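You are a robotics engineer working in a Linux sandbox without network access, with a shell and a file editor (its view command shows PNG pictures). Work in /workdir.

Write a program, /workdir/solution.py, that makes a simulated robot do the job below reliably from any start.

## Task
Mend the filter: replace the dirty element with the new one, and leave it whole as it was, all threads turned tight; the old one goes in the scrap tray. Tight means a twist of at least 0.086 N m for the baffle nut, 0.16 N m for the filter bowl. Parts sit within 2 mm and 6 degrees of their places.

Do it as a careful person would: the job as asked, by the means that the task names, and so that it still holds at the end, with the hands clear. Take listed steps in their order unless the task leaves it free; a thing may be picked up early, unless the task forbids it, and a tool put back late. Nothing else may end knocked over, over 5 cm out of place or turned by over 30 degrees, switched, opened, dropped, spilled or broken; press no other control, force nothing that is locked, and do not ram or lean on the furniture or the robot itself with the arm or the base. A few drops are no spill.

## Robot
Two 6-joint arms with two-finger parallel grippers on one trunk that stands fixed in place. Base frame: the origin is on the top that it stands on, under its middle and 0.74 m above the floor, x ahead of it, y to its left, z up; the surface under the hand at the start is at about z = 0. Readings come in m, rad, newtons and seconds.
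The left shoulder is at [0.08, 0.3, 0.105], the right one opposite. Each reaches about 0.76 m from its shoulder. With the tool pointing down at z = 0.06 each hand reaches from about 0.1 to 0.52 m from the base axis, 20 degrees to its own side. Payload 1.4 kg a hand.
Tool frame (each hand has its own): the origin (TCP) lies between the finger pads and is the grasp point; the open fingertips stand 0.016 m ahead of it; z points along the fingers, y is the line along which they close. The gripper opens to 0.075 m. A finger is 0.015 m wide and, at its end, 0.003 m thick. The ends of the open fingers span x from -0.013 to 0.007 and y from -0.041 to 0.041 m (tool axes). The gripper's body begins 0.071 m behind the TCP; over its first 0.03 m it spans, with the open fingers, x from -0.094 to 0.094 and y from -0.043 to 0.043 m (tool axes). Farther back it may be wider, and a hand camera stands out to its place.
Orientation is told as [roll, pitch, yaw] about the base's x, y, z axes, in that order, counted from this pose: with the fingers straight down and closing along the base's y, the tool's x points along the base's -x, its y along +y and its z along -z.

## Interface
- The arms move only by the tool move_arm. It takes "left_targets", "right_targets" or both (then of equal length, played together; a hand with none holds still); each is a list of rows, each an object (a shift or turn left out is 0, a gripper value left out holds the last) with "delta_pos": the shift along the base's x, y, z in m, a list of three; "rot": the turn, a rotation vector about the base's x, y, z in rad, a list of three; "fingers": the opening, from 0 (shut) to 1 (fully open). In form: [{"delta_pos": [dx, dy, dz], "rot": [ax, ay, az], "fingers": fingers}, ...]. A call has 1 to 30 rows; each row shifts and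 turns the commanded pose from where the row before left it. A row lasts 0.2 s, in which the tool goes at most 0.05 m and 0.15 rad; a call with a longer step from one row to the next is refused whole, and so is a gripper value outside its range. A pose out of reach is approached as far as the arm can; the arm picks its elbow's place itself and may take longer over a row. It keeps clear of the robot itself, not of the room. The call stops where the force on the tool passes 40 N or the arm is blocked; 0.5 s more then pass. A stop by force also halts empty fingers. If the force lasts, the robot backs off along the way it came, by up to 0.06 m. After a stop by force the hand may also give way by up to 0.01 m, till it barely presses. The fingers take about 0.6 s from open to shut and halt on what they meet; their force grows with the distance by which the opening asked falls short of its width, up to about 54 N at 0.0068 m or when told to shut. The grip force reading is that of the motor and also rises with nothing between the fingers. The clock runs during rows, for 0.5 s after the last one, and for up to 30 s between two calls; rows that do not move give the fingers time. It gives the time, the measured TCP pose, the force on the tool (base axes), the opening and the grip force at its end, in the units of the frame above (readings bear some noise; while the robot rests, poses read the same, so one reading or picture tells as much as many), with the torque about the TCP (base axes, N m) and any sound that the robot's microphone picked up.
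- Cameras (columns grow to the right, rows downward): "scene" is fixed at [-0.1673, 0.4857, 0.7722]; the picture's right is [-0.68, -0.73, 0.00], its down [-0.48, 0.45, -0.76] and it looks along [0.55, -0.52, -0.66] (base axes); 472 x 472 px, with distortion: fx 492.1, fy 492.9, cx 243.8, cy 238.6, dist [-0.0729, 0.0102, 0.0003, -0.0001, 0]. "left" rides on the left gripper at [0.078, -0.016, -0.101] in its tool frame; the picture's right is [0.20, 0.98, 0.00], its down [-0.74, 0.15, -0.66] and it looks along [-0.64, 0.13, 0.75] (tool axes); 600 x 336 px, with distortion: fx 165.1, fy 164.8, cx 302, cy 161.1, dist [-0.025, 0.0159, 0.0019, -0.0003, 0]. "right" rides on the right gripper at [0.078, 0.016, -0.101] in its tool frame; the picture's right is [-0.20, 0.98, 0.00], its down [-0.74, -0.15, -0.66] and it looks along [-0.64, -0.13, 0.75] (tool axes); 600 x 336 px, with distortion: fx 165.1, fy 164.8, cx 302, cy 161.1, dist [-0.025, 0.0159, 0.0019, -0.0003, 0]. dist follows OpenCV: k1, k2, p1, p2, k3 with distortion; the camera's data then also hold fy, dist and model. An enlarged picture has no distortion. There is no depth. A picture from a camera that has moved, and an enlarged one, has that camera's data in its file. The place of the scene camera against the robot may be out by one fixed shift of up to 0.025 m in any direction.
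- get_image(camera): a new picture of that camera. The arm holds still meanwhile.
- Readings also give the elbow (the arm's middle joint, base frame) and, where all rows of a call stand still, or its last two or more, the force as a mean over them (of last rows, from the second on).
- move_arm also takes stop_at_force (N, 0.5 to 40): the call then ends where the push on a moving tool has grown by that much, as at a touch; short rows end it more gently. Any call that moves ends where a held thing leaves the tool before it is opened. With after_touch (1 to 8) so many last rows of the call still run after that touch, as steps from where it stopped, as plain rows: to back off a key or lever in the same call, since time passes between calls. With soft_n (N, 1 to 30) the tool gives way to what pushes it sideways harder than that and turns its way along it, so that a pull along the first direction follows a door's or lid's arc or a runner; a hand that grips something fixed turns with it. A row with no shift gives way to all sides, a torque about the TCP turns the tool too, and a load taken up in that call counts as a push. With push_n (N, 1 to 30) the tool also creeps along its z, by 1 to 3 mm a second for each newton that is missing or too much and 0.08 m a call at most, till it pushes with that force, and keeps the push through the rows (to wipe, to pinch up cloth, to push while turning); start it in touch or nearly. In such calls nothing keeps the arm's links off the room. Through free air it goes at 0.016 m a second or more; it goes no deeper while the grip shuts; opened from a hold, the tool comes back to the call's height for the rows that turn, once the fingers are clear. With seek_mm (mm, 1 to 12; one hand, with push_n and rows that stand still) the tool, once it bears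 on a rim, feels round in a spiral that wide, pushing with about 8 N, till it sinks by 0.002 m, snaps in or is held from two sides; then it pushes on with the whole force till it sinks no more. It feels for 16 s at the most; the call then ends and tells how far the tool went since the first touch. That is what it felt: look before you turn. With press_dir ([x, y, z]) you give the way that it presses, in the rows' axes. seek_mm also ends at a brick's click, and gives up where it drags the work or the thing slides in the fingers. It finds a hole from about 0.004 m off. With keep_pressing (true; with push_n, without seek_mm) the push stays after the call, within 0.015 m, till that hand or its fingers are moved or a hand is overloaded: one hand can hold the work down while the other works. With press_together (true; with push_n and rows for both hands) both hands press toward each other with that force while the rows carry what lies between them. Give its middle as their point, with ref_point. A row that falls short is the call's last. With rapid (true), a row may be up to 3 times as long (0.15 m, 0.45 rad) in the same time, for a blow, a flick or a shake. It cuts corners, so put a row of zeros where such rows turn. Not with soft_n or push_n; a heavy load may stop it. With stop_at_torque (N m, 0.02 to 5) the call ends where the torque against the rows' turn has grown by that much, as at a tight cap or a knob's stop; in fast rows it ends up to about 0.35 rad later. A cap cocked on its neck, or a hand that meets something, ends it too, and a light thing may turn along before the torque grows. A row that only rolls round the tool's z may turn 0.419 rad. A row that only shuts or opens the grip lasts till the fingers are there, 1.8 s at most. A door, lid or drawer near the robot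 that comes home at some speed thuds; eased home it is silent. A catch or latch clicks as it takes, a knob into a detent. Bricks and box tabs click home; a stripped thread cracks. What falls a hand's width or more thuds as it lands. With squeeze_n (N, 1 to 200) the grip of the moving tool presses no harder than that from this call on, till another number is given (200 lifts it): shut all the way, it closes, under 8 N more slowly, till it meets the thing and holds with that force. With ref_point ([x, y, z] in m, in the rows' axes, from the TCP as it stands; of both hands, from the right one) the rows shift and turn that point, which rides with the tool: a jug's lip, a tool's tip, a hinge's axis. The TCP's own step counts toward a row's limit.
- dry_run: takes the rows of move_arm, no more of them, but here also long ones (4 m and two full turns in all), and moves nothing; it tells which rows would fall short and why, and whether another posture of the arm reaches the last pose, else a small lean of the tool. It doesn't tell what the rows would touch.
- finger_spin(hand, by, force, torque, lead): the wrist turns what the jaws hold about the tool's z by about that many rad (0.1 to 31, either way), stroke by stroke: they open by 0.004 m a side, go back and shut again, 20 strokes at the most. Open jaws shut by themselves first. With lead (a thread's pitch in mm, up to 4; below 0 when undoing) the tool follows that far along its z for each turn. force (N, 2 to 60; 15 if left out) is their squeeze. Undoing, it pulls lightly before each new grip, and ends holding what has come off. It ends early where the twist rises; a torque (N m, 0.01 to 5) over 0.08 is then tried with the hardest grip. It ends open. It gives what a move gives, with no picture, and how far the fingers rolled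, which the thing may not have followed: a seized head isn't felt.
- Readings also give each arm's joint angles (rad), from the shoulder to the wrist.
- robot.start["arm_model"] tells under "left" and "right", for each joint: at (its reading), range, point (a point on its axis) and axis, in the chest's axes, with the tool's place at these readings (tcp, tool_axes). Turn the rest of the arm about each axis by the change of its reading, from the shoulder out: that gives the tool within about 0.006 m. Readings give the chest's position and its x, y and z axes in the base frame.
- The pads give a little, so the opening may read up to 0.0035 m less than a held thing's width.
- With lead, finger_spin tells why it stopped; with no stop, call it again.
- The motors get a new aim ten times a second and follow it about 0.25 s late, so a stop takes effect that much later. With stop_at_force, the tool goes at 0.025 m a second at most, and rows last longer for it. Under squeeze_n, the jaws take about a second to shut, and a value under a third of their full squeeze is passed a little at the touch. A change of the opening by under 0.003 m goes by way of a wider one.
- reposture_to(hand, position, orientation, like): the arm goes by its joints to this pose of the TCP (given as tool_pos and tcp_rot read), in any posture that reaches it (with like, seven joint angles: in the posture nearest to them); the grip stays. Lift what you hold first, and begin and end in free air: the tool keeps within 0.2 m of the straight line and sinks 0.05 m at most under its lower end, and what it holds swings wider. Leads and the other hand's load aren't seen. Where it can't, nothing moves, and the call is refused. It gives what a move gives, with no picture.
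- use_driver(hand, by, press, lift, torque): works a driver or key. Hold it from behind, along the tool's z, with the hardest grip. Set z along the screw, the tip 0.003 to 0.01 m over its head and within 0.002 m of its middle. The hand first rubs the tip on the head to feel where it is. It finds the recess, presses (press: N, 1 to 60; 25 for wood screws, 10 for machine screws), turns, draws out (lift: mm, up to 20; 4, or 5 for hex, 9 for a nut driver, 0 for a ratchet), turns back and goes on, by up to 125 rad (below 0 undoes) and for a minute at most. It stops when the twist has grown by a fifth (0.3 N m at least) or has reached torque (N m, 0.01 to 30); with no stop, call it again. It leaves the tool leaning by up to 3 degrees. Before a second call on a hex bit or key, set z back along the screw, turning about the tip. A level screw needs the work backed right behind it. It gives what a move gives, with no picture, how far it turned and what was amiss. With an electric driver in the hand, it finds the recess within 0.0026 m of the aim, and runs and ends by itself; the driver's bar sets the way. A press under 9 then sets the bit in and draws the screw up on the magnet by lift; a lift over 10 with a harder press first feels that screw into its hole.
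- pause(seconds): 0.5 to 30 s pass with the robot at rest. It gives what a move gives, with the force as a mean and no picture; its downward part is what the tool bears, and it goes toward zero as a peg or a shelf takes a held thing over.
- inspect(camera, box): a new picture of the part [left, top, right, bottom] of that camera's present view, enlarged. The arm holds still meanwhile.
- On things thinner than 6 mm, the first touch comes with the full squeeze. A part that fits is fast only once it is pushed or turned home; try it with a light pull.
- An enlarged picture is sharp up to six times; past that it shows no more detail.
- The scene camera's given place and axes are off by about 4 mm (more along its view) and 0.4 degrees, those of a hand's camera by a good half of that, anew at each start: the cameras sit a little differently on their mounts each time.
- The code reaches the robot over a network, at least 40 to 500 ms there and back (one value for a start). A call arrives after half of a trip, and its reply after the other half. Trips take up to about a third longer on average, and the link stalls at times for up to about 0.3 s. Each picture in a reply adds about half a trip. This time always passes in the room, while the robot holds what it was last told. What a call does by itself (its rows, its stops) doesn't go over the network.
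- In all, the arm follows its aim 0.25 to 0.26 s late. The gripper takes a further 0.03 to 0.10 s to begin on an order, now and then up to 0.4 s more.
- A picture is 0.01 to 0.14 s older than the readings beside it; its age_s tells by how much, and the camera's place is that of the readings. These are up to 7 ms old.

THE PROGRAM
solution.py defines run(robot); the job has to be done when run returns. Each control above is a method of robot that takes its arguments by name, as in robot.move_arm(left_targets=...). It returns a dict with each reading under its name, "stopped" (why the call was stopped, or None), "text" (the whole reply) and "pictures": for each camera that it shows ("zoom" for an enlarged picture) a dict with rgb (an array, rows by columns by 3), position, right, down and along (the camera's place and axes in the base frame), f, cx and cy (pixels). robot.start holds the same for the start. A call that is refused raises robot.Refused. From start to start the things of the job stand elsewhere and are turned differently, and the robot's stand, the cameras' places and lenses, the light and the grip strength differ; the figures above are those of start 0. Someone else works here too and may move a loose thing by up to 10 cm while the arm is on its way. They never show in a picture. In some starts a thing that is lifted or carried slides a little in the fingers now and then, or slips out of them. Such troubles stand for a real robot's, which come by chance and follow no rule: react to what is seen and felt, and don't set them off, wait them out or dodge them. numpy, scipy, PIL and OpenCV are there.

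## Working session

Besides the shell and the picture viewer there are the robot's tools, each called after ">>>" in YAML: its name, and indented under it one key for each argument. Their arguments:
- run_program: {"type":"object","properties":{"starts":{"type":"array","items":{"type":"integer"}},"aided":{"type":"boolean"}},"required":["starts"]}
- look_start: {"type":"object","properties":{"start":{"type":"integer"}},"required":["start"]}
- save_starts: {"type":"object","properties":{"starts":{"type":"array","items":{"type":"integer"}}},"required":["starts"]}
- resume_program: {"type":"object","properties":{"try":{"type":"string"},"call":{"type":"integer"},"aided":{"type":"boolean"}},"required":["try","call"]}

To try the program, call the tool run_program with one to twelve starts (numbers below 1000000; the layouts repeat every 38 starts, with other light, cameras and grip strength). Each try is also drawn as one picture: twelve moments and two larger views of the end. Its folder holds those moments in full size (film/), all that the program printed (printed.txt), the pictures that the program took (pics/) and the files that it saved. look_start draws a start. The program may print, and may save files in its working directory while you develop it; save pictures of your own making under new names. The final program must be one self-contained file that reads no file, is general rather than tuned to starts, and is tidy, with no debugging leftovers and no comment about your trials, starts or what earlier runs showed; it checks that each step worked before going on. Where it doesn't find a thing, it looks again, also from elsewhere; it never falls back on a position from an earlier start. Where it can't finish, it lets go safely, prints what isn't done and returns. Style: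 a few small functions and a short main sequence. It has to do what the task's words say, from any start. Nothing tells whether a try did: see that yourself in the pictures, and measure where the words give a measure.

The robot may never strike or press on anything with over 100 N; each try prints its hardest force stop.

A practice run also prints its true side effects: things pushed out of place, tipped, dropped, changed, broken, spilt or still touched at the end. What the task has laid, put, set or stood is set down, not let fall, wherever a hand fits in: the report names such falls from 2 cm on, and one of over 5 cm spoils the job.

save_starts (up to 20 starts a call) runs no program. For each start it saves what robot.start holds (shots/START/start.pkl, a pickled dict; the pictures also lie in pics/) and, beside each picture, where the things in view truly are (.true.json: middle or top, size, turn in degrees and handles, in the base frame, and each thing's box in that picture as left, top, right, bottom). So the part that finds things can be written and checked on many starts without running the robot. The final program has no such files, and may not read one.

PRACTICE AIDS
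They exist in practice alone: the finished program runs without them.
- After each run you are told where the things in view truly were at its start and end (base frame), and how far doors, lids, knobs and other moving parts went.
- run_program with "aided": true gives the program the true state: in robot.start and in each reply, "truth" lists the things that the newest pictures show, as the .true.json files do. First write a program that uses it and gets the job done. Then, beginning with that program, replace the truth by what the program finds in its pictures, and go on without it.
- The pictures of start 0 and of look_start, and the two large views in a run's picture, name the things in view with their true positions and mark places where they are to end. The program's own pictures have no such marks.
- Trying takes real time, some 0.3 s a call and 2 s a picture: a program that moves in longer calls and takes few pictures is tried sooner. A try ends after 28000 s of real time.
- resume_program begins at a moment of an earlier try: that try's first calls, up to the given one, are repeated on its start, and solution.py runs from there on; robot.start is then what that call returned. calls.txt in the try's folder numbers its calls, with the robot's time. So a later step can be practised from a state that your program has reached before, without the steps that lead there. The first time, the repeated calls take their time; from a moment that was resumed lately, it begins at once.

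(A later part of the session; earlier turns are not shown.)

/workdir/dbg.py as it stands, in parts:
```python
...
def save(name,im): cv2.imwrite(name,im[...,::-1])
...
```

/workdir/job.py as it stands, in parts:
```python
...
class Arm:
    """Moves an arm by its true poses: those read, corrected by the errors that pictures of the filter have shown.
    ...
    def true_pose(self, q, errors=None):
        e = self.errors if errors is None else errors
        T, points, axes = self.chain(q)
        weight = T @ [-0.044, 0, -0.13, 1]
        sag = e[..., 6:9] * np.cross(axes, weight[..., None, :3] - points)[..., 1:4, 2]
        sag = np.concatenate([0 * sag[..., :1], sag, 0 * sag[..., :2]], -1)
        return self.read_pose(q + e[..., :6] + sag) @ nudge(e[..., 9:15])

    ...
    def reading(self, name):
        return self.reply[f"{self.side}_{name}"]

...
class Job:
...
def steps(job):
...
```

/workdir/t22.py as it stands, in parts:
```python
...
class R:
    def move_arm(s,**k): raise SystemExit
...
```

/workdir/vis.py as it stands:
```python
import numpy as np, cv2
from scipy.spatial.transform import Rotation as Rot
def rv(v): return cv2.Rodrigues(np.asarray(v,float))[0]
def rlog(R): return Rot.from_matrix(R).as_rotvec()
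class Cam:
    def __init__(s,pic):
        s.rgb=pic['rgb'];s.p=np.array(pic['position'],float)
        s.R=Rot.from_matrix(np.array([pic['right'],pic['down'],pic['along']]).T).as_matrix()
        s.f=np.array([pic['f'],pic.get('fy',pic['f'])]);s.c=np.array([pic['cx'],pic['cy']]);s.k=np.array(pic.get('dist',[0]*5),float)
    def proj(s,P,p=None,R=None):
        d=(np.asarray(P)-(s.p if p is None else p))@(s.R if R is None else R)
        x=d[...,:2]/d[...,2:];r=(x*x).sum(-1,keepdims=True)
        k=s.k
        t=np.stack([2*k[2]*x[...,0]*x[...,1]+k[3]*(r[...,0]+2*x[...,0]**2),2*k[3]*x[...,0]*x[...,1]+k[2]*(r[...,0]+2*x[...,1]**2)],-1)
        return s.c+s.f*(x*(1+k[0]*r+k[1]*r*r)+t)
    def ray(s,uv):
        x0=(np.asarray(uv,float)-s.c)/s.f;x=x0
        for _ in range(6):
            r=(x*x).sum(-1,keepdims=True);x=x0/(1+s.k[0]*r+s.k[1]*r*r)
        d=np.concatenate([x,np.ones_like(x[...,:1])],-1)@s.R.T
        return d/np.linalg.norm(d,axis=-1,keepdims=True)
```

>>> run_program:
  starts: [210,228]
  aided: false

```text
start 210: the program ran to its end; ended at 613 s after 376 calls; force stops 0; side effects: none; picture: runs/046_start210/film.png
truly, at the start (base frame, m): new element middle [0.213, -0.182, 0.014], turned -111.0 degrees; baffle nut middle [0.218, -0.325, 0.091], turned -90.0 degrees; filter bowl middle [0.218, -0.325, 0.086], turned -90.0 degrees; bowl guard middle [0.218, -0.325, 0.074], turned -90.0 degrees; dirty element middle [0.218, -0.325, 0.068], turned -90.0 degrees; scrap tray top [0.171, -0.496, 0.004], turned 79.0 degrees; signal tower leaflet middle [0.487, 0.235, 0.133], turned -90.0 degrees; air filter leaflet middle [0.431, -0.242, 0.133], turned -79.0 degrees; buzzer middle [0.268, 0.11, 0.014], turned 90.0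 degrees; scrap tray middle [0.171, -0.496, 0.015], turned -101.0 degrees; red lens middle [0.148, 0.13, 0.029], turned 90.0 degrees; green lens middle [0.178, 0.045, 0.029], turned 90.0 degrees
truly, at the end (base frame, m): new element middle [0.218, -0.325, 0.068], turned 164.0 degrees; baffle nut middle [0.218, -0.325, 0.091], turned -48.0 degrees; filter bowl middle [0.218, -0.325, 0.086], turned 57.0 degrees; bowl guard middle [0.218, -0.325, 0.074], turned -90.0 degrees; dirty element middle [0.172, -0.496, 0.018], turned -134.0 degrees; scrap tray top [0.171, -0.496, 0.004], turned 79.0 degrees; air filter leaflet middle [0.431, -0.242, 0.133], turned -79.0 degrees; signal tower leaflet middle [0.487, 0.235, 0.133], turned -90.0 degrees; red lens middle [0.148, 0.13, 0.029], turned 90.0 degrees; buzzer middle [0.268, 0.11, 0.014], turned 90.0 degrees; scrap tray middle [0.171, -0.496, 0.015], turned -101.0 degrees; green lens middle [0.178, 0.045, 0.029], turned 90.0 degrees
The filter is mended.

start 228: the program ran to its end; ended at 624 s after 438 calls; force stops 0; side effects: none; picture: runs/046_start228/film.png
truly, at the start (base frame, m): new element middle [0.228, 0.089, 0.014], turned 23.0 degrees; baffle nut middle [0.368, 0.075, 0.091], turned -90.0 degrees; filter bowl middle [0.368, 0.075, 0.086], turned -90.0 degrees; bowl guard middle [0.368, 0.075, 0.074], turned -90.0 degrees; dirty element middle [0.368, 0.075, 0.068], turned -90.0 degrees; scrap tray top [0.338, -0.125, 0.004], turned 97.0 degrees; green lens middle [0.328, 0.445, 0.029], turned 90.0 degrees; air filter leaflet middle [0.555, 0.179, 0.133], turned -83.0 degrees; scrap tray middle [0.338, -0.125, 0.015], turned -83.0 degrees; buzzer middle [0.418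, 0.51, 0.014], turned 90.0 degrees; red lens middle [0.298, 0.53, 0.029], turned 90.0 degrees; signal tower leaflet middle [0.637, 0.635, 0.133], turned -90.0 degrees
truly, at the end (base frame, m): new element middle [0.368, 0.075, 0.068], turned -13.0 degrees; baffle nut middle [0.368, 0.075, 0.091], turned -67.0 degrees; filter bowl middle [0.368, 0.075, 0.086], turned 51.0 degrees; bowl guard middle [0.368, 0.075, 0.074], turned -91.0 degrees; dirty element middle [0.343, -0.124, 0.018], turned -51.0 degrees; scrap tray top [0.338, -0.125, 0.004], turned 97.0 degrees; green lens middle [0.328, 0.445, 0.029], turned 90.0 degrees; scrap tray middle [0.338, -0.125, 0.015], turned -83.0 degrees; red lens middle [0.298, 0.53, 0.029], turned 90.0 degrees; buzzer middle [0.418, 0.51, 0.014], turned 90.0 degrees; air filter leaflet middle [0.555, 0.179, 0.133], turned -83.0 degrees
Setback with the dirty element: the dirty element touches down too early
Setback with the dirty element: the arm falls short
The fingers met the flange of the baffle nut and grip again higher up.
The filter is mended.
```

```bash
cd /workdir && cmp job.py solution.py && echo same && ls runs/046_start228/pics | grep png | tr '\n' ' ' && echo && sed -n 195,300p runs/046_start228/calls.txt | tr '\n' ';' && echo && grep -l "too early\|falls short" runs/*/printed.txt | tail -40; cat wrap.py | head -60; cat dev.py | head -60
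```

```text
same
000_left.png 000_right.png 000_scene.png 005_left.png 006_zoom.png 008_right.png 009_zoom.png 012_zoom.png 014_zoom.png 017_zoom.png 019_zoom.png 022_zoom.png 024_left.png 025_zoom.png 028_left.png 029_zoom.png 031_left.png 032_zoom.png 035_left.png 037_left.png 040_left.png 041_left.png 042_zoom.png 043_zoom.png 044_zoom.png 046_left.png 047_zoom.png 048_zoom.png 049_zoom.png 052_left.png 053_zoom.png 054_zoom.png 055_zoom.png 056_zoom.png 057_zoom.png 059_left.png 060_zoom.png 064_zoom.png 070_left.png 087_zoom.png 091_zoom.png 124_left.png 142_zoom.png 145_zoom.png 217_left.png 235_zoom.png 238_zoom.png 246_zoom.png 252_left.png 256_left.png 276_zoom.png 278_zoom.png 280_zoom.png 281_left.png 282_zoom.png 284_left.png 285_zoom.png 288_zoom.png 295_zoom.png 310_zoom.png 313_zoom.png 321_zoom.png 322_zoom.png 331_zoom.png 332_zoom.png 335_zoom.png 348_zoom.png 349_zoom.png 416_zoom.png 417_zoom.png 421_zoom.png 427_zoom.png 428_zoom.png 461_zoom.png 462_zoom.png 465_zoom.png 472_zoom.png 473_zoom.png 483_zoom.png 484_zoom.png 
195 281.2 s move_arm;196 282.0 s move_arm;197 282.8 s move_arm;198 283.6 s move_arm;199 284.5 s move_arm;200 285.5 s move_arm;201 286.2 s move_arm;202 286.3 s inspect;203 286.5 s dry_run;204 288.5 s move_arm;205 288.6 s inspect;206 290.0 s move_arm;207 290.8 s move_arm;208 293.4 s move_arm;209 295.2 s move_arm;210 295.4 s dry_run;211 298.0 s move_arm;212 298.1 s inspect;213 299.1 s move_arm;214 299.9 s move_arm;215 300.7 s move_arm;216 301.5 s move_arm;217 302.3 s move_arm;218 302.3 s get_image;219 302.5 s dry_run;220 303.8 s move_arm;221 304.6 s move_arm;222 304.6 s get_image;223 304.8 s dry_run;224 309.3 s move_arm;225 310.1 s move_arm;226 310.8 s move_arm;227 311.6 s move_arm;228 312.4 s move_arm;229 313.2 s move_arm;230 314.0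 s move_arm;231 314.8 s move_arm;232 315.6 s move_arm;233 316.4 s move_arm;234 317.1 s move_arm;235 318.0 s move_arm;236 318.8 s move_arm;237 319.6 s move_arm;238 320.3 s move_arm;239 321.3 s move_arm;240 322.1 s move_arm;241 322.2 s inspect;242 325.5 s move_arm;243 325.6 s inspect;244 325.7 s inspect;245 325.9 s get_image;246 326.0 s inspect;247 330.8 s move_arm;248 330.8 s get_image;249 331.0 s inspect;250 331.5 s dry_run;251 334.9 s move_arm;252 334.9 s inspect;253 335.8 s move_arm;254 336.8 s move_arm;255 339.2 s move_arm;256 339.4 s dry_run;257 344.6 s move_arm;258 344.7 s inspect;259 345.6 s move_arm;260 346.5 s move_arm;261 347.2 s move_arm;262 348.0 s move_arm;263 348.8 s move_arm;264 349.6 s move_arm;265 350.4 s move_arm;266 351.2 s move_arm;267 352.0 s move_arm;268 352.8 s move_arm;269 353.6 s move_arm;270 354.4 s move_arm;271 355.4 s move_arm;272 356.4 s move_arm;273 356.4 s inspect;274 356.6 s dry_run;275 359.6 s move_arm;276 359.7 s inspect;277 360.6 s move_arm;278 361.6 s move_arm;279 362.4 s move_arm;280 364.9 s move_arm;281 365.0 s dry_run;282 367.5 s move_arm;283 367.5 s inspect;284 367.8 s inspect;285 368.6 s move_arm;286 369.4 s move_arm;287 370.3 s move_arm;288 372.1 s move_arm;289 374.1 s move_arm;290 374.9 s move_arm;291 376.3 s move_arm;292 377.3 s move_arm;293 377.4 s inspect;294 377.5 s inspect;295 377.7 s dry_run;296 379.7 s move_arm;297 379.8 s inspect;298 380.8 s move_arm;299 381.6 s move_arm;300 382.4 s move_arm;
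runs/033_start49/printed.txt
runs/034_start83/printed.txt
runs/037_start121/printed.txt
runs/038_start120/printed.txt
runs/039_start129/printed.txt
runs/039_start132/printed.txt
runs/045_start228/printed.txt
runs/046_start228/printed.txt
"""dev wrapper: logging, overlays, checkpoints"""
import sys,os,pickle,time,functools,traceback
sys.path.insert(0,'/workdir')
import numpy as np, cv2
import job as J
np.set_printoptions(linewidth=220,suppress=True,precision=3)
S=dict(n=0,truth={},job=None,k=0,t=0,depth=0,views=[])
LOG=open('log.txt','w')
def log(*a):
    print(f"[{S['n']} {S['t']:.0f}]",*a,file=LOG,flush=True)
class Count:
    def __init__(s,robot): s._r=robot;s.start=robot.start;s.Refused=robot.Refused;note(robot.start)
    def __getattr__(s,k):
        f=getattr(s._r,k)
        def g(**kw):
            S['n']+=1;r=f(**kw);note(r)
            if S['t']-S.get('t0',0)>S.get('limit',380): raise RuntimeError('step too long')
            if r.get('stopped'): log('  STOP',r['stopped'][:110])
            if 'short' in r['text'] and (k!='dry_run' or S.get('verbose')): log('  SHORT',k,r['text'][:r['text'].find('short')+330].replace('\n',' ')[-500:],[r.get(s+'_joint angles') for s in ('left','right')])
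            if 'heard' in r['text']: log('  HEARD',r['text'].partition('heard')[2][:60].split('\n')[0])
            return r
        return g
def note(r):
    S['t']=r.get('t',S['t'])
    for t in r.get('truth',[]):
        o=S['truth'].get(t['name'])
        if 'centre' in t and o and t['name'] not in ('bowl guard','filter bowl','baffle nut','dirty element','new element') and np.linalg.norm(np.subtract(o[0],t['centre']))>0.0025:
            log('  BYSTANDER',t['name'],mm(np.subtract(t['centre'],o[0])),'since',o[3])
        if t['name']=='bowl guard' and 'centre' in t and abs(t['centre'][2]-0.074)<0.001 and 'axis' not in S: S['axis0']=np.array(t['centre'])*[1,1,0]
        if 'centre' in t: S['truth'][t['name']]=(t['centre'],t['yaw'],t['tilt'],S['n'])
def tr(thing): return S['truth'].get(thing.name)
def mm(v): return (np.asarray(v)*1000).round(1).tolist()
_V=J.View.__init__
def vinit(self,picture,*a):
    _V(self,picture,*a);self.rgb=picture['rgb'];self.n=S['n']
J.View.__init__=vinit
def overlay(view,model,T,k=1.5):
    im=cv2.resize(view.rgb,None,fx=k,fy=k,interpolation=cv2.INTER_CUBIC)
    e=model(view.eye(T));uv,al,out=J.drawn(view,e,T);m,w=J.nearest_edges(view,uv,al,out,e[:,9].astype(int),.7)
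    for u,o,ww in zip(uv,m,w):
        if abs(u).max()<5000: cv2.circle(im,tuple(np.round((u+.5)*k-.5).astype(int).tolist()),1,(0,255,0) if ww>.4 and abs(o)<1 else (255,0,255),-1)
    return im
def report(view,model,guess,fit,tag):
    d=J.offset(guess,fit.T)
    log(f'  fit {tag} {fit.score:.2f} d',mm(fit.T[:3,3]-guess[:3,3]),np.degrees(d[3:]).round(1).tolist())
    os.makedirs('ov',exist_ok=True);S['k']=S['k']+1 if S.get('kn')==view.n else 0;S['kn']=view.n;cv2.imwrite(f'ov/{view.n:03d}_{tag}{S["k"] or ""}.jpg',overlay(view,model,fit.T)[...,::-1])
_F=J.Fit.__init__
def finit(self,view,model,guess,*a,**k):
    _F(self,view,model,guess,*a,**k);self.guess=guess
    if not S.get('quiet'): report(view,model,guess,self,sys._getframe(1).f_code.co_name)
J.Fit.__init__=finit
_B=J.best_fit
def bfit(view,model,*a,**k):
    S['quiet']=1;f=_B(view,model,*a,**k);S['quiet']=0;report(view,model,f.guess,f,sys._getframe(1).f_code.co_name);return f
J.best_fit=bfit
_L=J.Arm.look
def look(self,*a,**k):
    v=_L(self,*a,**k);S['views'].append((v.n,self.side,v.T,v.table,self.pose));return v
J.Arm.look=look
def state(j):
import numpy as np, pickle
from vis import *
from kin import Arm, ori, R0
def pose(r,s): return np.array(r[s+'_tool_pos']),Rot.from_euler('xyz',r[s+'_tcp_rot']).as_matrix()@R0
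CAMP={'left':np.array([0.078,-0.016,-0.101]),'right':np.array([0.078,0.016,-0.101])}
class Hand:
    def __init__(h,robot,s):
        h.robot=robot;h.s=s;h.r=robot.start;h.cmd=pose(h.r,s);h.log=[];h.arm=Arm(robot.start,s)
        h.cam0=Cam(robot.start['pictures'][s]) if robot.start['pictures'] else None
        if h.cam0:
            p,R=h.cmd;h.cR=R.T@h.cam0.R;h.cp=R.T@(h.cam0.p-p)
    def rows(h,rows,**kw):
        h.r=h.robot.move_arm(**{h.s+'_targets':rows},**kw);h.log.append(('move',h.r,h.cmd));return h.r
    def go(h,p,R=None,f=None,v=0.03,**kw):
        R=h.cmd[1] if R is None else R
        d=p-h.cmd[0];w=rlog(R@h.cmd[1].T)
        n=int(max(np.linalg.norm(d)/v,np.linalg.norm(w)/0.12))+1
        row={'delta_pos':list(d/n),'rot':list(w/n)}
        if f is not None: row['fingers']=f
        h.cmd=(np.array(p),R)
        return h.rows([row]*n,**kw)
    def zoom(h,P,rad,tag=None):
        p,R=pose(h.r,h.s);cp=p+R@h.cp;cR=R@h.cR
        u,v=h.cam0.proj(P,cp,cR);k=rad*165/np.linalg.norm(P-cp)
        k=min(k,165);v=np.clip(v,k,336-k)
        r=h.robot.inspect(camera=h.s,box=[int(u-k),int(v-k),int(u+k),int(v+k)])
        h.log.append(('pic',r['pictures']['zoom'],h.r,h.cmd,tag));return r['pictures']['zoom']
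    def show(h,tag=''):
        r=h.r;s=h.s;p,R=pose(r,s)
        print(tag,r['t'],'p',np.round(p*1000,1),'err',np.round((p-h.cmd[0])*1000,1),np.round(np.degrees(rlog(R@h.cmd[1].T)),1),'F',r[s+'_wrist_force'],'M',r[s+'_moment'],'gap',r[s+'_finger_gap'],r[s+'_finger_force'],r['stopped'],[l for l in r['text'].split('\n') if not l.startswith(('left','right','chest','t:'))])
def truth(r,name):
    return [t for t in r['truth'] if t['name']==name and 'centre' in t][0]
```

View /workdir/runs/046_start228/film.png

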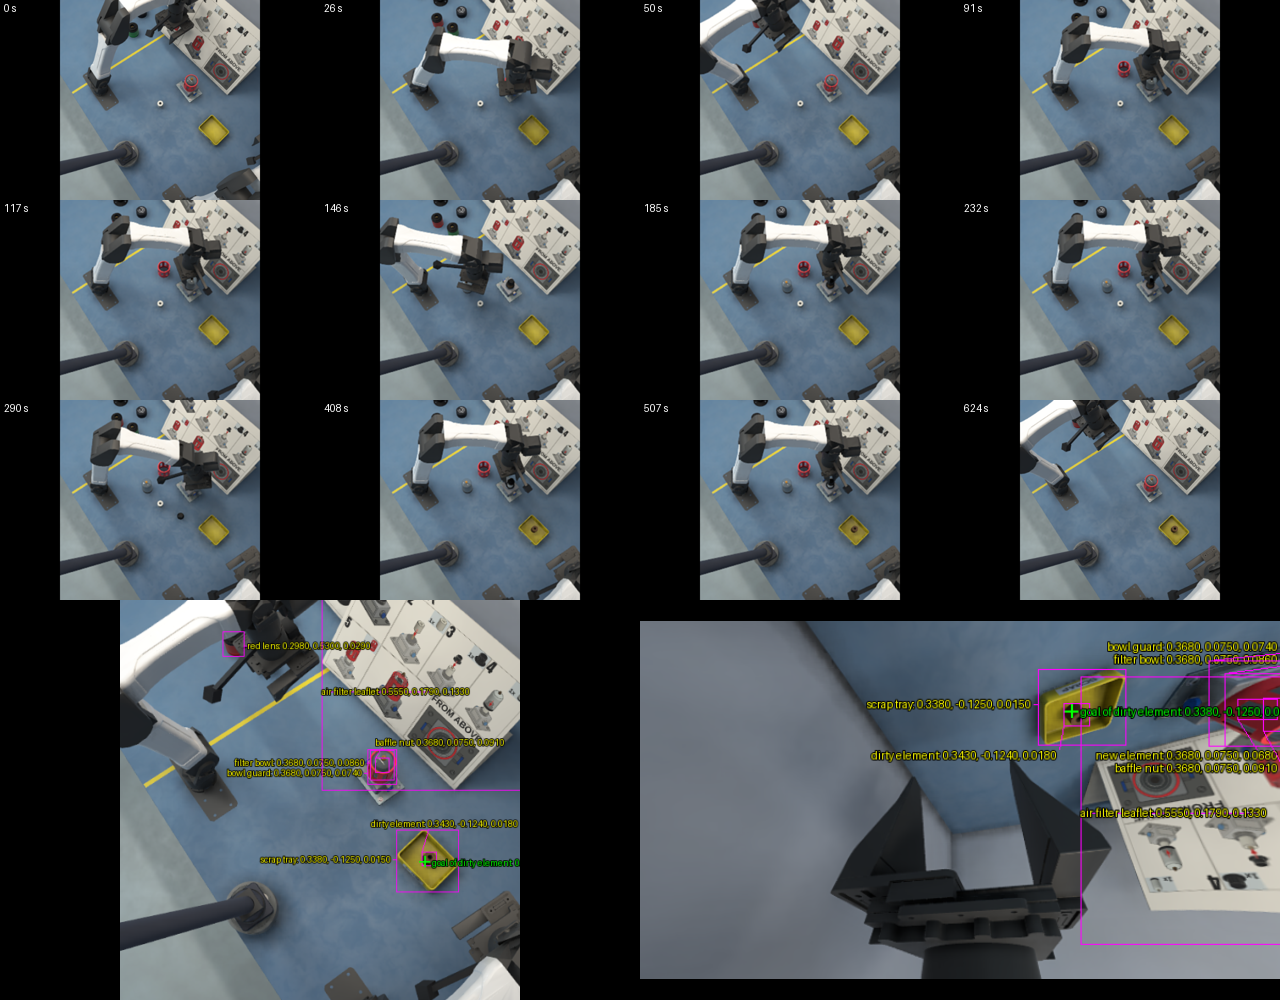

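```bash
cd /workdir && cat > solution.py <<'E'
def run(robot):
    r = robot.start
    print(r["text"])
    for t in r.get("truth", []):
        if t["name"] in ("dirty element", "scrap tray"):
            print(t)
    print(robot.dry_run(left_targets=[{"delta_pos": [0, 0, -0.005]}] * 6)["text"])
    for k in range(4):
        r = robot.move_arm(left_targets=[{"delta_pos": [0, 0, -0.005]}])
        print(r["left_tool_pos"], r["left_wrist_force"], r["left_joint angles"], [l for l in r["text"].split("\n") if not l.startswith(("left", "right", "chest", "t:"))])
E
for r in 033_start49 034_start83 037_start121 038_start120 039_start129 039_start132; do echo == $r; grep -h "too early\|falls short" runs/$r/printed.txt | head -3; done
```

```text
== 033_start49
Setback with the filter bowl: the filter bowl touches down too early
Setback with the filter bowl: the filter bowl touches down too early
== 034_start83
Setback with the dirty element: the dirty element touches down too early
== 037_start121
Setback with the dirty element: the dirty element touches down too early
== 038_start120
Setback with the dirty element: the dirty element touches down too early
== 039_start129
Setback with the new element: the arm falls short
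Setback with the new element: the arm falls short
== 039_start132
Setback with the baffle nut: the arm falls short
Setback with the baffle nut: the arm falls short
Setback with the baffle nut: the arm falls short
```

>>> resume_program:
  try: "046_start228"
  call: 217
  aided: true

```text
start 228: the program ran to its end; ended at 305 s after 5 calls; force stops 0; side effects: wj element dirty is still touched; picture: runs/047_start228/film.png
truly, at the start (base frame, m): new element middle [0.228, 0.089, 0.014], turned 23.0 degrees; baffle nut middle [0.368, 0.075, 0.091], turned -90.0 degrees; filter bowl middle [0.368, 0.075, 0.086], turned -90.0 degrees; bowl guard middle [0.368, 0.075, 0.074], turned -90.0 degrees; dirty element middle [0.368, 0.075, 0.068], turned -90.0 degrees; scrap tray top [0.338, -0.125, 0.004], turned 97.0 degrees; green lens middle [0.328, 0.445, 0.029], turned 90.0 degrees; air filter leaflet middle [0.555, 0.179, 0.133], turned -83.0 degrees; scrap tray middle [0.338, -0.125, 0.015], turned -83.0 degrees; buzzer middle [0.418, 0.51, 0.014], turned 90.0 degrees; red lens middle [0.298, 0.53, 0.029], turned 90.0 degrees; signal tower leaflet middle [0.637, 0.635, 0.133], turned -90.0 degrees
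truly, at the end (base frame, m): new element middle [0.228, 0.089, 0.014], turned 23.0 degrees; baffle nut middle [0.268, 0.001, 0.009], turned 157.0 degrees; filter bowl middle [0.226, 0.182, 0.042], turned -66.0 degrees; bowl guard middle [0.327, 0.202, 0.03], turned -74.0 degrees; dirty element middle [0.337, -0.125, 0.018], turned -42.0 degrees; scrap tray top [0.338, -0.125, 0.004], turned 97.0 degrees; scrap tray middle [0.338, -0.125, 0.015], turned -83.0 degrees; air filter leaflet middle [0.555, 0.179, 0.133], turned -83.0 degrees
t: 302.3
left_tool_pos: [0.3347, -0.1322, 0.0499]
left_tcp_rot: [-0.042, -0.354, 0.208]
left_wrist_force: [4.7, -6.5, 1.5]
left_mean force: [4.2, -7.21, 1.48]
left_moment: [0.02, 0.07, 0.0]
left_finger_gap: 0.0234
left_finger_force: 15.2
left_joint angles: [1.03, 0.983, 0.0, 0.66, 1.337, 1.89, 1.204]
left_elbow: [0.1831, 0.095, 0.252]
right_tool_pos: [0.2588, -0.2973, 0.1921]
right_tcp_rot: [-0.003, -0.199, 0.002]
right_wrist_force: [0.1, 1.1, 0.2]
right_mean force: [0.16, -0.27, -0.27]
right_moment: [0.02, 0.02, 0.0]
right_finger_gap: 0.0749
right_finger_force: 0.1
right_joint angles: [0.016, -0.253, 0.0, 1.759, 1.438, 1.578, 0.014]
right_elbow: [0.0142, -0.3011, 0.3611]
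left joints allow a turn about the tool's z of: [0.349, -0.698]
chest position: [0.0002, 0.0002, 0.1048]
chest axes: [[1.0, 0.0, 0.0], [0.0, 1.0, 0.0], [0.0, 0.0, 1.0]]
{'name': 'dirty element', 'centre': [0.337, -0.125, 0.036], 'size': [0.024, 0.024, 0.028], 'yaw': -42.0, 'tilt': 0, 'foot_top_z': [0.022, 0.05]}
{'name': 'scrap tray', 'top': [0.338, -0.125, 0.004], 'size': [0.09, 0.07], 'yaw': 97.0}
{'name': 'scrap tray', 'centre': [0.338, -0.125, 0.015], 'size': [0.1, 0.08, 0.03], 'yaw': -83.0, 'tilt': 0, 'foot_top_z': [0.0, 0.03]}
every row is in reach
[0.3344, -0.1324, 0.0462] [7.7, -12.7, 1.5] [1.031, 0.972, 0.0, 0.693, 1.312, 1.89, 1.204] []
[0.3347, -0.1325, 0.0412] [4.3, -7.1, 0.9] [1.031, 0.969, 0.0, 0.719, 1.29, 1.89, 1.204] []
[0.3341, -0.1322, 0.036] [4.9, -7.1, 0.9] [1.031, 0.96, 0.0, 0.757, 1.26, 1.89, 1.204] []
[0.3345, -0.1329, 0.0326] [6.9, -12.8, 1.5] [1.031, 0.955, 0.0, 0.78, 1.239, 1.89, 1.204] []
```

```bash
cd /workdir && cp job.py solution.py && cmp job.py solution.py && echo restored
```

```text
restored
```

```bash
cd /workdir && cmp job.py solution.py && echo restored && cp job.py job_v8.py && cat job.py > solution.py && cat >> solution.py <<'E'


np.set_printoptions(precision=4, suppress=True, linewidth=200)
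_follow, _scrap, LOUD = Arm.follow, Job.scrap, []


def follow(self, path, gap=None, bound=False, **o):
    before = self.aim
    try:
        return _follow(self, path, gap, bound, **o)
    finally:
        if LOUD:
            j = LOUD[0]
            want = self.true_pose(path[-1])
            print("bound", bound, "n", len(path), "want foot", (want @ j.held)[:3, 3], "got", j.foot,
                  "\n   want q", path[-1], "\n   got  q", self.q, "\n   aim   ", self.aim, "drag", self.drag,
                  "\n   F", self.reading("wrist_force"),
                  [l[:200] for l in self.reply["text"].split("\n") if not l.startswith(("left", "right", "chest", "t:"))])


def scrap(self, part):
    LOUD.append(self)
    print("range", self.arm.range.T, "errors", self.arm.errors)
    return _scrap(self, part)


Arm.follow, Job.scrap = follow, scrap


def run(robot):
    job = Job(robot)
    for name, do in steps(job)[:5]:
        do()
E
```

```text
restored
```

>>> run_program:
  starts: [228]
  aided: true

```text
start 228: the program ran to its end; ended at 332 s after 241 calls; force stops 0; side effects: none; picture: runs/048_start228/film.png
truly, at the start (base frame, m): new element middle [0.228, 0.089, 0.014], turned 23.0 degrees; baffle nut middle [0.368, 0.075, 0.091], turned -90.0 degrees; filter bowl middle [0.368, 0.075, 0.086], turned -90.0 degrees; bowl guard middle [0.368, 0.075, 0.074], turned -90.0 degrees; dirty element middle [0.368, 0.075, 0.068], turned -90.0 degrees; scrap tray top [0.338, -0.125, 0.004], turned 97.0 degrees; green lens middle [0.328, 0.445, 0.029], turned 90.0 degrees; air filter leaflet middle [0.555, 0.179, 0.133], turned -83.0 degrees; scrap tray middle [0.338, -0.125, 0.015], turned -83.0 degrees; buzzer middle [0.418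, 0.51, 0.014], turned 90.0 degrees; red lens middle [0.298, 0.53, 0.029], turned 90.0 degrees; signal tower leaflet middle [0.637, 0.635, 0.133], turned -90.0 degrees
truly, at the end (base frame, m): new element middle [0.228, 0.089, 0.014], turned 23.0 degrees; baffle nut middle [0.268, 0.022, 0.009], turned 158.0 degrees; filter bowl middle [0.231, 0.179, 0.042], turned -135.0 degrees; bowl guard middle [0.327, 0.202, 0.03], turned -74.0 degrees; dirty element middle [0.342, -0.125, 0.018], turned -50.0 degrees; scrap tray top [0.338, -0.125, 0.004], turned 97.0 degrees; scrap tray middle [0.338, -0.125, 0.015], turned -83.0 degrees; air filter leaflet middle [0.555, 0.179, 0.133], turned -83.0 degrees
21 0.9365 0.78   1.2095 1.8543 1.0421] 
   got  q [1.019  0.9384 0.7714 1.2167 1.8547 1.0444] 
   aim    [1.0191 0.927  0.79   1.2025 1.8497 1.0491] drag [-0.583  -1.      1.     -1.     -0.6927  1.    ] 
   F [3.5, -7.7, 1.1] []
bound True n 1 want foot [ 0.3306 -0.129   0.0144] got [ 0.3317 -0.1274  0.0137] 
   want q [1.0221 0.9341 0.8003 1.1915 1.8543 1.0421] 
   got  q [1.0185 0.9357 0.7999 1.1946 1.8544 1.045 ] 
   aim    [1.0191 0.9246 0.8103 1.1845 1.8497 1.0491] drag [-0.583  -1.      1.     -1.     -0.6927  1.    ] 
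   F [3.8, -7.8, 1.4] []
bound True n 1 want foot [ 0.3306 -0.129   0.0104] got [ 0.3312 -0.1274  0.0097] 
   want q [1.0221 0.9323 0.8195 1.1741 1.8543 1.0421] 
   got  q [1.0193 0.9322 0.8221 1.1761 1.8546 1.0459] 
   aim    [1.0191 0.9228 0.8295 1.1671 1.8497 1.0491] drag [-0.583  -1.      1.     -1.     -0.6927  1.    ] 
   F [2.8, -5.9, 0.8] []
bound True n 1 want foot [ 0.3306 -0.129   0.0064] got [ 0.3322 -0.1284  0.0072] 
   want q [1.0221 0.931  0.8378 1.1571 1.8543 1.0421] 
   got  q [1.0185 0.9328 0.831  1.162  1.8543 1.0447] 
   aim    [1.0191 0.9215 0.8478 1.1501 1.8497 1.0491] drag [-0.583  -1.      1.     -1.     -0.6927  1.    ] 
   F [5.8, -12.7, 1.3] []
bound True n 1 want foot [ 0.3306 -0.129   0.0024] got [ 0.332  -0.1284  0.006 ] 
   want q [1.0221 0.9302 0.8551 1.1406 1.8543 1.0421] 
   got  q [1.0182 0.9223 0.8557 1.1423 1.8525 1.0447] 
   aim    [1.0191 0.9207 0.8651 1.1336 1.8497 1.0491] drag [-0.583  -1.      1.     -1.     -0.6927  1.    ] 
   F [2.9, -7.4, 1.8] []
bound True n 1 want foot [ 0.3306 -0.129  -0.0016] got [ 0.3321 -0.1285  0.0057] 
   want q [1.0221 0.9298 0.8716 1.1244 1.8543 1.0421] 
   got  q [1.0185 0.918  0.8651 1.1344 1.8533 1.0441] 
   aim    [1.0191 0.9203 0.8816 1.1174 1.8497 1.0491] drag [-0.583  -1.      1.     -1.     -0.6927  1.    ] 
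   F [5.4, -8.8, 3.8] []
bound False n 1 want foot [ 0.3321 -0.1285  0.0057] got [ 0.3353 -0.1266  0.0089] 
   want q [1.0185 0.918  0.8651 1.1344 1.8533 1.0441] 
   got  q [1.0092 0.914  0.8602 1.1401 1.8481 1.045 ] 
   aim    [1.0042 0.9045 0.8502 1.1471 1.8416 1.052 ] drag [-1. -1. -1.  1. -1.  1.] 
   F [-1.3, 1.3, -1.8] []
bound False n 2 want foot [ 0.3363 -0.1288  0.0563] got [ 0.3379 -0.1303  0.0618] 
   want q [1.0099 0.9722 0.5619 1.3702 1.8487 1.0472] 
   got  q [1.0086 0.9521 0.5797 1.3517 1.8479 1.0442] 
   aim    [1.0047 0.9616 0.5697 1.3587 1.8427 1.0512] drag [-0.7676  1.     -1.      1.     -0.7934  1.    ] 
   F [-6.6, 9.5, -4.2] []
```

```bash
cd /workdir && cp job.py solution.py && cmp job.py solution.py && echo restored && head -c 9000 runs/048_start228/printed.txt
```

```text
restored
Setback with the baffle nut: the baffle nut is not in the fingers as it should be
range [[-2.5831 -1.5359  0.0349 -1.5359  0.0349 -2.0595]
 [ 3.0194  2.0595  3.0543  1.5359  3.1067  2.0595]] errors [ 0.0059  0.0106 -0.011   0.0329  0.0097  0.0028 -0.0093 -0.0008 -0.0393  0.0025 -0.0013 -0.0043 -0.0013 -0.0073  0.0006  0.3624  0.0731  3.1326]
bound False n 10 want foot [ 0.3282 -0.1253  0.0494] got [ 0.3253 -0.1262  0.0438] 
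   want q [1.0222 0.9401 0.6486 1.3372 1.8543 1.0423] 
   got  q [1.0301 0.9791 0.5964 1.3747 1.8609 1.0533] 
   aim    [1.0345 0.9696 0.6064 1.3677 1.864  1.0603] drag [ 0.8871 -1.      1.     -1.      0.4742  0.9976] 
   F [5.6, -10.5, 2.2] []
bound False n 1 want foot [ 0.3306 -0.129   0.0414] got [ 0.3313 -0.129   0.0453] 
   want q [1.0221 0.9658 0.6328 1.3273 1.8543 1.0421] 
   got  q [1.0208 0.9504 0.6469 1.3171 1.8533 1.0359] 
   aim    [1.0158 0.9409 0.6569 1.3101 1.8468 1.0289] drag [-1. -1.  1. -1. -1. -1.] 
   F [2.4, -6.4, 0.8] []
bound True n 1 want foot [ 0.3306 -0.129   0.0354] got [ 0.3302 -0.128   0.0335] 
   want q [1.0221 0.9549 0.6776 1.2934 1.8543 1.0421] 
   got  q [1.0215 0.9415 0.71   1.2742 1.8543 1.0447] 
   aim    [1.0191 0.9594 0.6876 1.2864 1.8497 1.0491] drag [-0.583   0.483   1.     -1.     -0.6927  1.    ] 
   F [4.0, -8.0, 2.3] []
bound True n 1 want foot [ 0.3306 -0.129   0.0284] got [ 0.3304 -0.1277  0.0288] 
   want q [1.0221 0.9454 0.7234 1.2571 1.8543 1.0421] 
   got  q [1.0201 0.9368 0.7374 1.2522 1.8523 1.0436] 
   aim    [1.0191 0.9359 0.7334 1.2501 1.8497 1.0491] drag [-0.583  -1.      1.     -1.     -0.6927  1.    ] 
   F [2.2, -6.3, 1.4] []
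bound True n 1 want foot [ 0.3306 -0.129   0.0224] got [ 0.3307 -0.1276  0.022 ] 
   want q [1.0221 0.9395 0.7584 1.228  1.8543 1.0421] 
   got  q [1.0196 0.9397 0.7593 1.232  1.8525 1.0445] 
   aim    [1.0191 0.93   0.7684 1.221  1.8497 1.0491] drag [-0.583  -1.      1.     -1.     -0.6927  1.    ] 
   F [3.9, -7.6, 0.7] []
bound True n 1 want foot [ 0.3306 -0.129   0.0184] got [ 0.3319 -0.1282  0.0196] 
   want q [1.0221 0.9365 0.78   1.2095 1.8543 1.0421] 
   got  q [1.019  0.9384 0.7714 1.2167 1.8547 1.0444] 
   aim    [1.0191 0.927  0.79   1.2025 1.8497 1.0491] drag [-0.583  -1.      1.     -1.     -0.6927  1.    ] 
   F [3.5, -7.7, 1.1] []
bound True n 1 want foot [ 0.3306 -0.129   0.0144] got [ 0.3317 -0.1274  0.0137] 
   want q [1.0221 0.9341 0.8003 1.1915 1.8543 1.0421] 
   got  q [1.0185 0.9357 0.7999 1.1946 1.8544 1.045 ] 
   aim    [1.0191 0.9246 0.8103 1.1845 1.8497 1.0491] drag [-0.583  -1.      1.     -1.     -0.6927  1.    ] 
   F [3.8, -7.8, 1.4] []
bound True n 1 want foot [ 0.3306 -0.129   0.0104] got [ 0.3312 -0.1274  0.0097] 
   want q [1.0221 0.9323 0.8195 1.1741 1.8543 1.0421] 
   got  q [1.0193 0.9322 0.8221 1.1761 1.8546 1.0459] 
   aim    [1.0191 0.9228 0.8295 1.1671 1.8497 1.0491] drag [-0.583  -1.      1.     -1.     -0.6927  1.    ] 
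   F [2.8, -5.9, 0.8] []
bound True n 1 want foot [ 0.3306 -0.129   0.0064] got [ 0.3322 -0.1284  0.0072] 
   want q [1.0221 0.931  0.8378 1.1571 1.8543 1.0421] 
   got  q [1.0185 0.9328 0.831  1.162  1.8543 1.0447] 
   aim    [1.0191 0.9215 0.8478 1.1501 1.8497 1.0491] drag [-0.583  -1.      1.     -1.     -0.6927  1.    ] 
   F [5.8, -12.7, 1.3] []
bound True n 1 want foot [ 0.3306 -0.129   0.0024] got [ 0.332  -0.1284  0.006 ] 
   want q [1.0221 0.9302 0.8551 1.1406 1.8543 1.0421] 
   got  q [1.0182 0.9223 0.8557 1.1423 1.8525 1.0447] 
   aim    [1.0191 0.9207 0.8651 1.1336 1.8497 1.0491] drag [-0.583  -1.      1.     -1.     -0.6927  1.    ] 
   F [2.9, -7.4, 1.8] []
bound True n 1 want foot [ 0.3306 -0.129  -0.0016] got [ 0.3321 -0.1285  0.0057] 
   want q [1.0221 0.9298 0.8716 1.1244 1.8543 1.0421] 
   got  q [1.0185 0.918  0.8651 1.1344 1.8533 1.0441] 
   aim    [1.0191 0.9203 0.8816 1.1174 1.8497 1.0491] drag [-0.583  -1.      1.     -1.     -0.6927  1.    ] 
   F [5.4, -8.8, 3.8] []
bound False n 1 want foot [ 0.3321 -0.1285  0.0057] got [ 0.3353 -0.1266  0.0089] 
   want q [1.0185 0.918  0.8651 1.1344 1.8533 1.0441] 
   got  q [1.0092 0.914  0.8602 1.1401 1.8481 1.045 ] 
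   aim    [1.0042 0.9045 0.8502 1.1471 1.8416 1.052 ] drag [-1. -1. -1.  1. -1.  1.] 
   F [-1.3, 1.3, -1.8] []
bound False n 2 want foot [ 0.3363 -0.1288  0.0563] got [ 0.3379 -0.1303  0.0618] 
   want q [1.0099 0.9722 0.5619 1.3702 1.8487 1.0472] 
   got  q [1.0086 0.9521 0.5797 1.3517 1.8479 1.0442] 
   aim    [1.0047 0.9616 0.5697 1.3587 1.8427 1.0512] drag [-0.7676  1.     -1.      1.     -0.7934  1.    ] 
   F [-6.6, 9.5, -4.2] []
```

```bash
cd /workdir && ls runs/048_start228/pics | grep png | tr '\n' ' '; echo; sed -n 125,225p runs/048_start228/calls.txt | tr '\n' ';'; python3 - <<'E'
from PIL import Image, ImageDraw
import glob
fs=[f for f in sorted(glob.glob('runs/048_start228/pics/*.png')) if int(f.split('/')[-1][:3])>135][:16]
S=Image.new('RGB',(420*4,240*4))
for k,f in enumerate(fs):
    im=Image.open(f).convert('RGB'); im.thumbnail((420,240)); ImageDraw.Draw(im).text((4,4),f.split('/')[-1],fill=(255,255,0)); S.paste(im,(420*(k%4),240*(k//4)))
S.save('/tmp/s048.png')
E
```

```text
000_left.png 000_right.png 000_scene.png 005_left.png 006_zoom.png 008_right.png 009_zoom.png 012_zoom.png 014_zoom.png 017_zoom.png 019_zoom.png 022_zoom.png 024_left.png 025_zoom.png 028_left.png 029_zoom.png 031_left.png 032_zoom.png 035_left.png 037_left.png 040_left.png 041_left.png 042_zoom.png 043_zoom.png 044_zoom.png 046_left.png 047_zoom.png 048_zoom.png 049_zoom.png 052_left.png 053_zoom.png 054_zoom.png 055_zoom.png 056_zoom.png 058_left.png 059_zoom.png 063_zoom.png 069_left.png 088_zoom.png 092_zoom.png 126_left.png 144_zoom.png 147_zoom.png 156_zoom.png 157_zoom.png 160_zoom.png 235_left.png 252_zoom.png 255_zoom.png 263_zoom.png 277_zoom.png 
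125 155.6 s move_arm;126 157.0 s move_arm;127 157.8 s move_arm;128 159.1 s move_arm;129 160.2 s move_arm;130 164.8 s move_arm;131 164.9 s inspect;132 165.0 s inspect;133 165.2 s dry_run;134 169.6 s move_arm;135 169.7 s inspect;136 170.7 s move_arm;137 172.7 s move_arm;138 173.7 s move_arm;139 174.5 s move_arm;140 178.1 s move_arm;141 179.1 s move_arm;142 179.8 s move_arm;143 181.2 s move_arm;144 184.8 s move_arm;145 186.6 s move_arm;146 190.2 s move_arm;147 191.2 s move_arm;148 191.9 s move_arm;149 193.7 s move_arm;150 197.3 s move_arm;151 199.1 s move_arm;152 202.7 s move_arm;153 203.7 s move_arm;154 204.5 s move_arm;155 206.3 s move_arm;156 209.9 s move_arm;157 210.6 s move_arm;158 212.4 s move_arm;159 216.0 s move_arm;160 217.0 s move_arm;161 217.8 s move_arm;162 219.6 s move_arm;163 223.2 s move_arm;164 224.0 s move_arm;165 225.8 s move_arm;166 229.6 s move_arm;167 230.5 s move_arm;168 231.3 s move_arm;169 232.7 s move_arm;170 236.3 s move_arm;171 238.1 s move_arm;172 241.9 s move_arm;173 242.9 s move_arm;174 243.7 s move_arm;175 245.5 s move_arm;176 249.1 s move_arm;177 249.8 s move_arm;178 251.6 s move_arm;179 255.2 s move_arm;180 256.2 s move_arm;181 257.0 s move_arm;182 258.4 s move_arm;183 262.1 s move_arm;184 263.9 s move_arm;185 267.5 s move_arm;186 268.5 s move_arm;187 269.3 s move_arm;188 270.7 s move_arm;189 274.3 s move_arm;190 275.1 s move_arm;191 276.7 s move_arm;192 280.2 s move_arm;193 281.2 s move_arm;194 282.0 s move_arm;195 283.4 s move_arm;196 287.0 s move_arm;197 288.8 s move_arm;198 292.4 s move_arm;199 293.4 s move_arm;200 294.1 s move_arm;201 294.2 s get_image;202 294.4 s dry_run;203 299.2 s move_arm;204 300.0 s move_arm;205 300.8 s move_arm;206 301.6 s move_arm;207 302.4 s move_arm;208 303.2 s move_arm;209 304.0 s move_arm;210 304.8 s move_arm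;211 305.6 s move_arm;212 306.4 s move_arm;213 307.2 s move_arm;214 307.9 s move_arm;215 308.9 s move_arm;216 309.7 s move_arm;217 309.8 s inspect;218 309.9 s dry_run;219 311.9 s move_arm;220 312.0 s inspect;221 313.3 s move_arm;222 314.1 s move_arm;223 316.5 s move_arm;224 318.2 s move_arm;225 318.4 s dry_run;
```

View /tmp/s048.png

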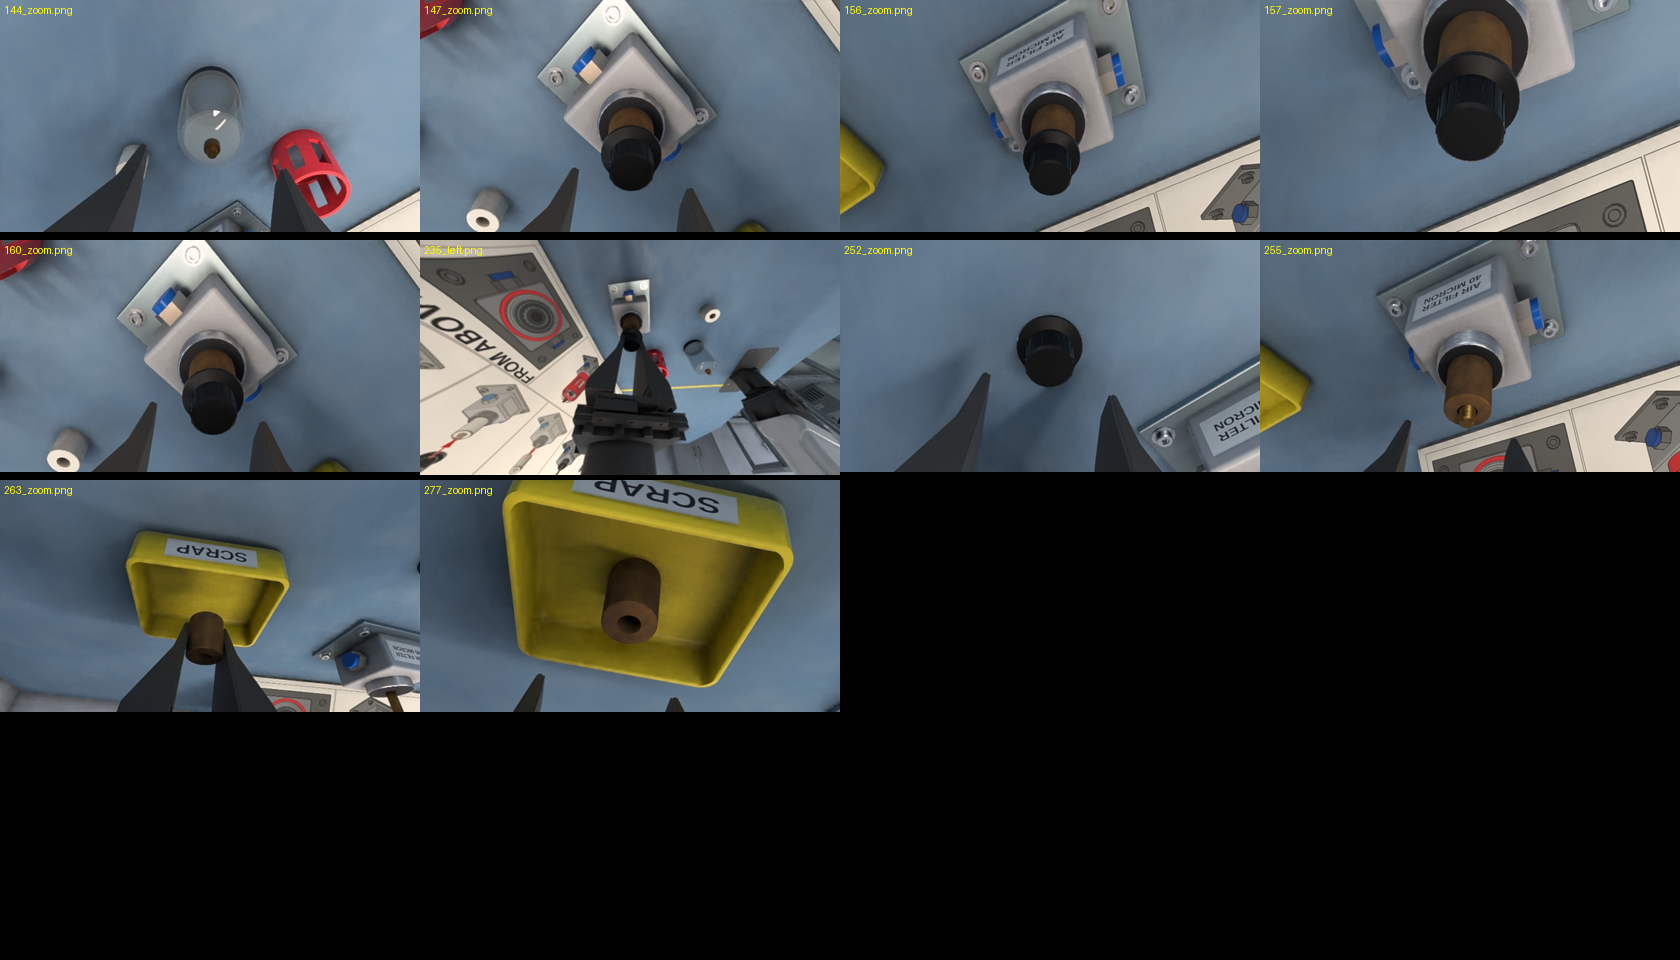

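```bash
cd /workdir && cmp job.py solution.py && cmp job_v8.py solution.py && echo final && ls runs shots 2>/dev/null | sed 's/.*start//' | grep -E '^[0-9]+$' | sort -n | uniq | awk '$1>=190' | tr '\n' ' '
```

```text
final
200 201 203 204 206 207 209 210 212 213 215 216 218 219 221 222 224 225 227 228 230 231 233 234 
```

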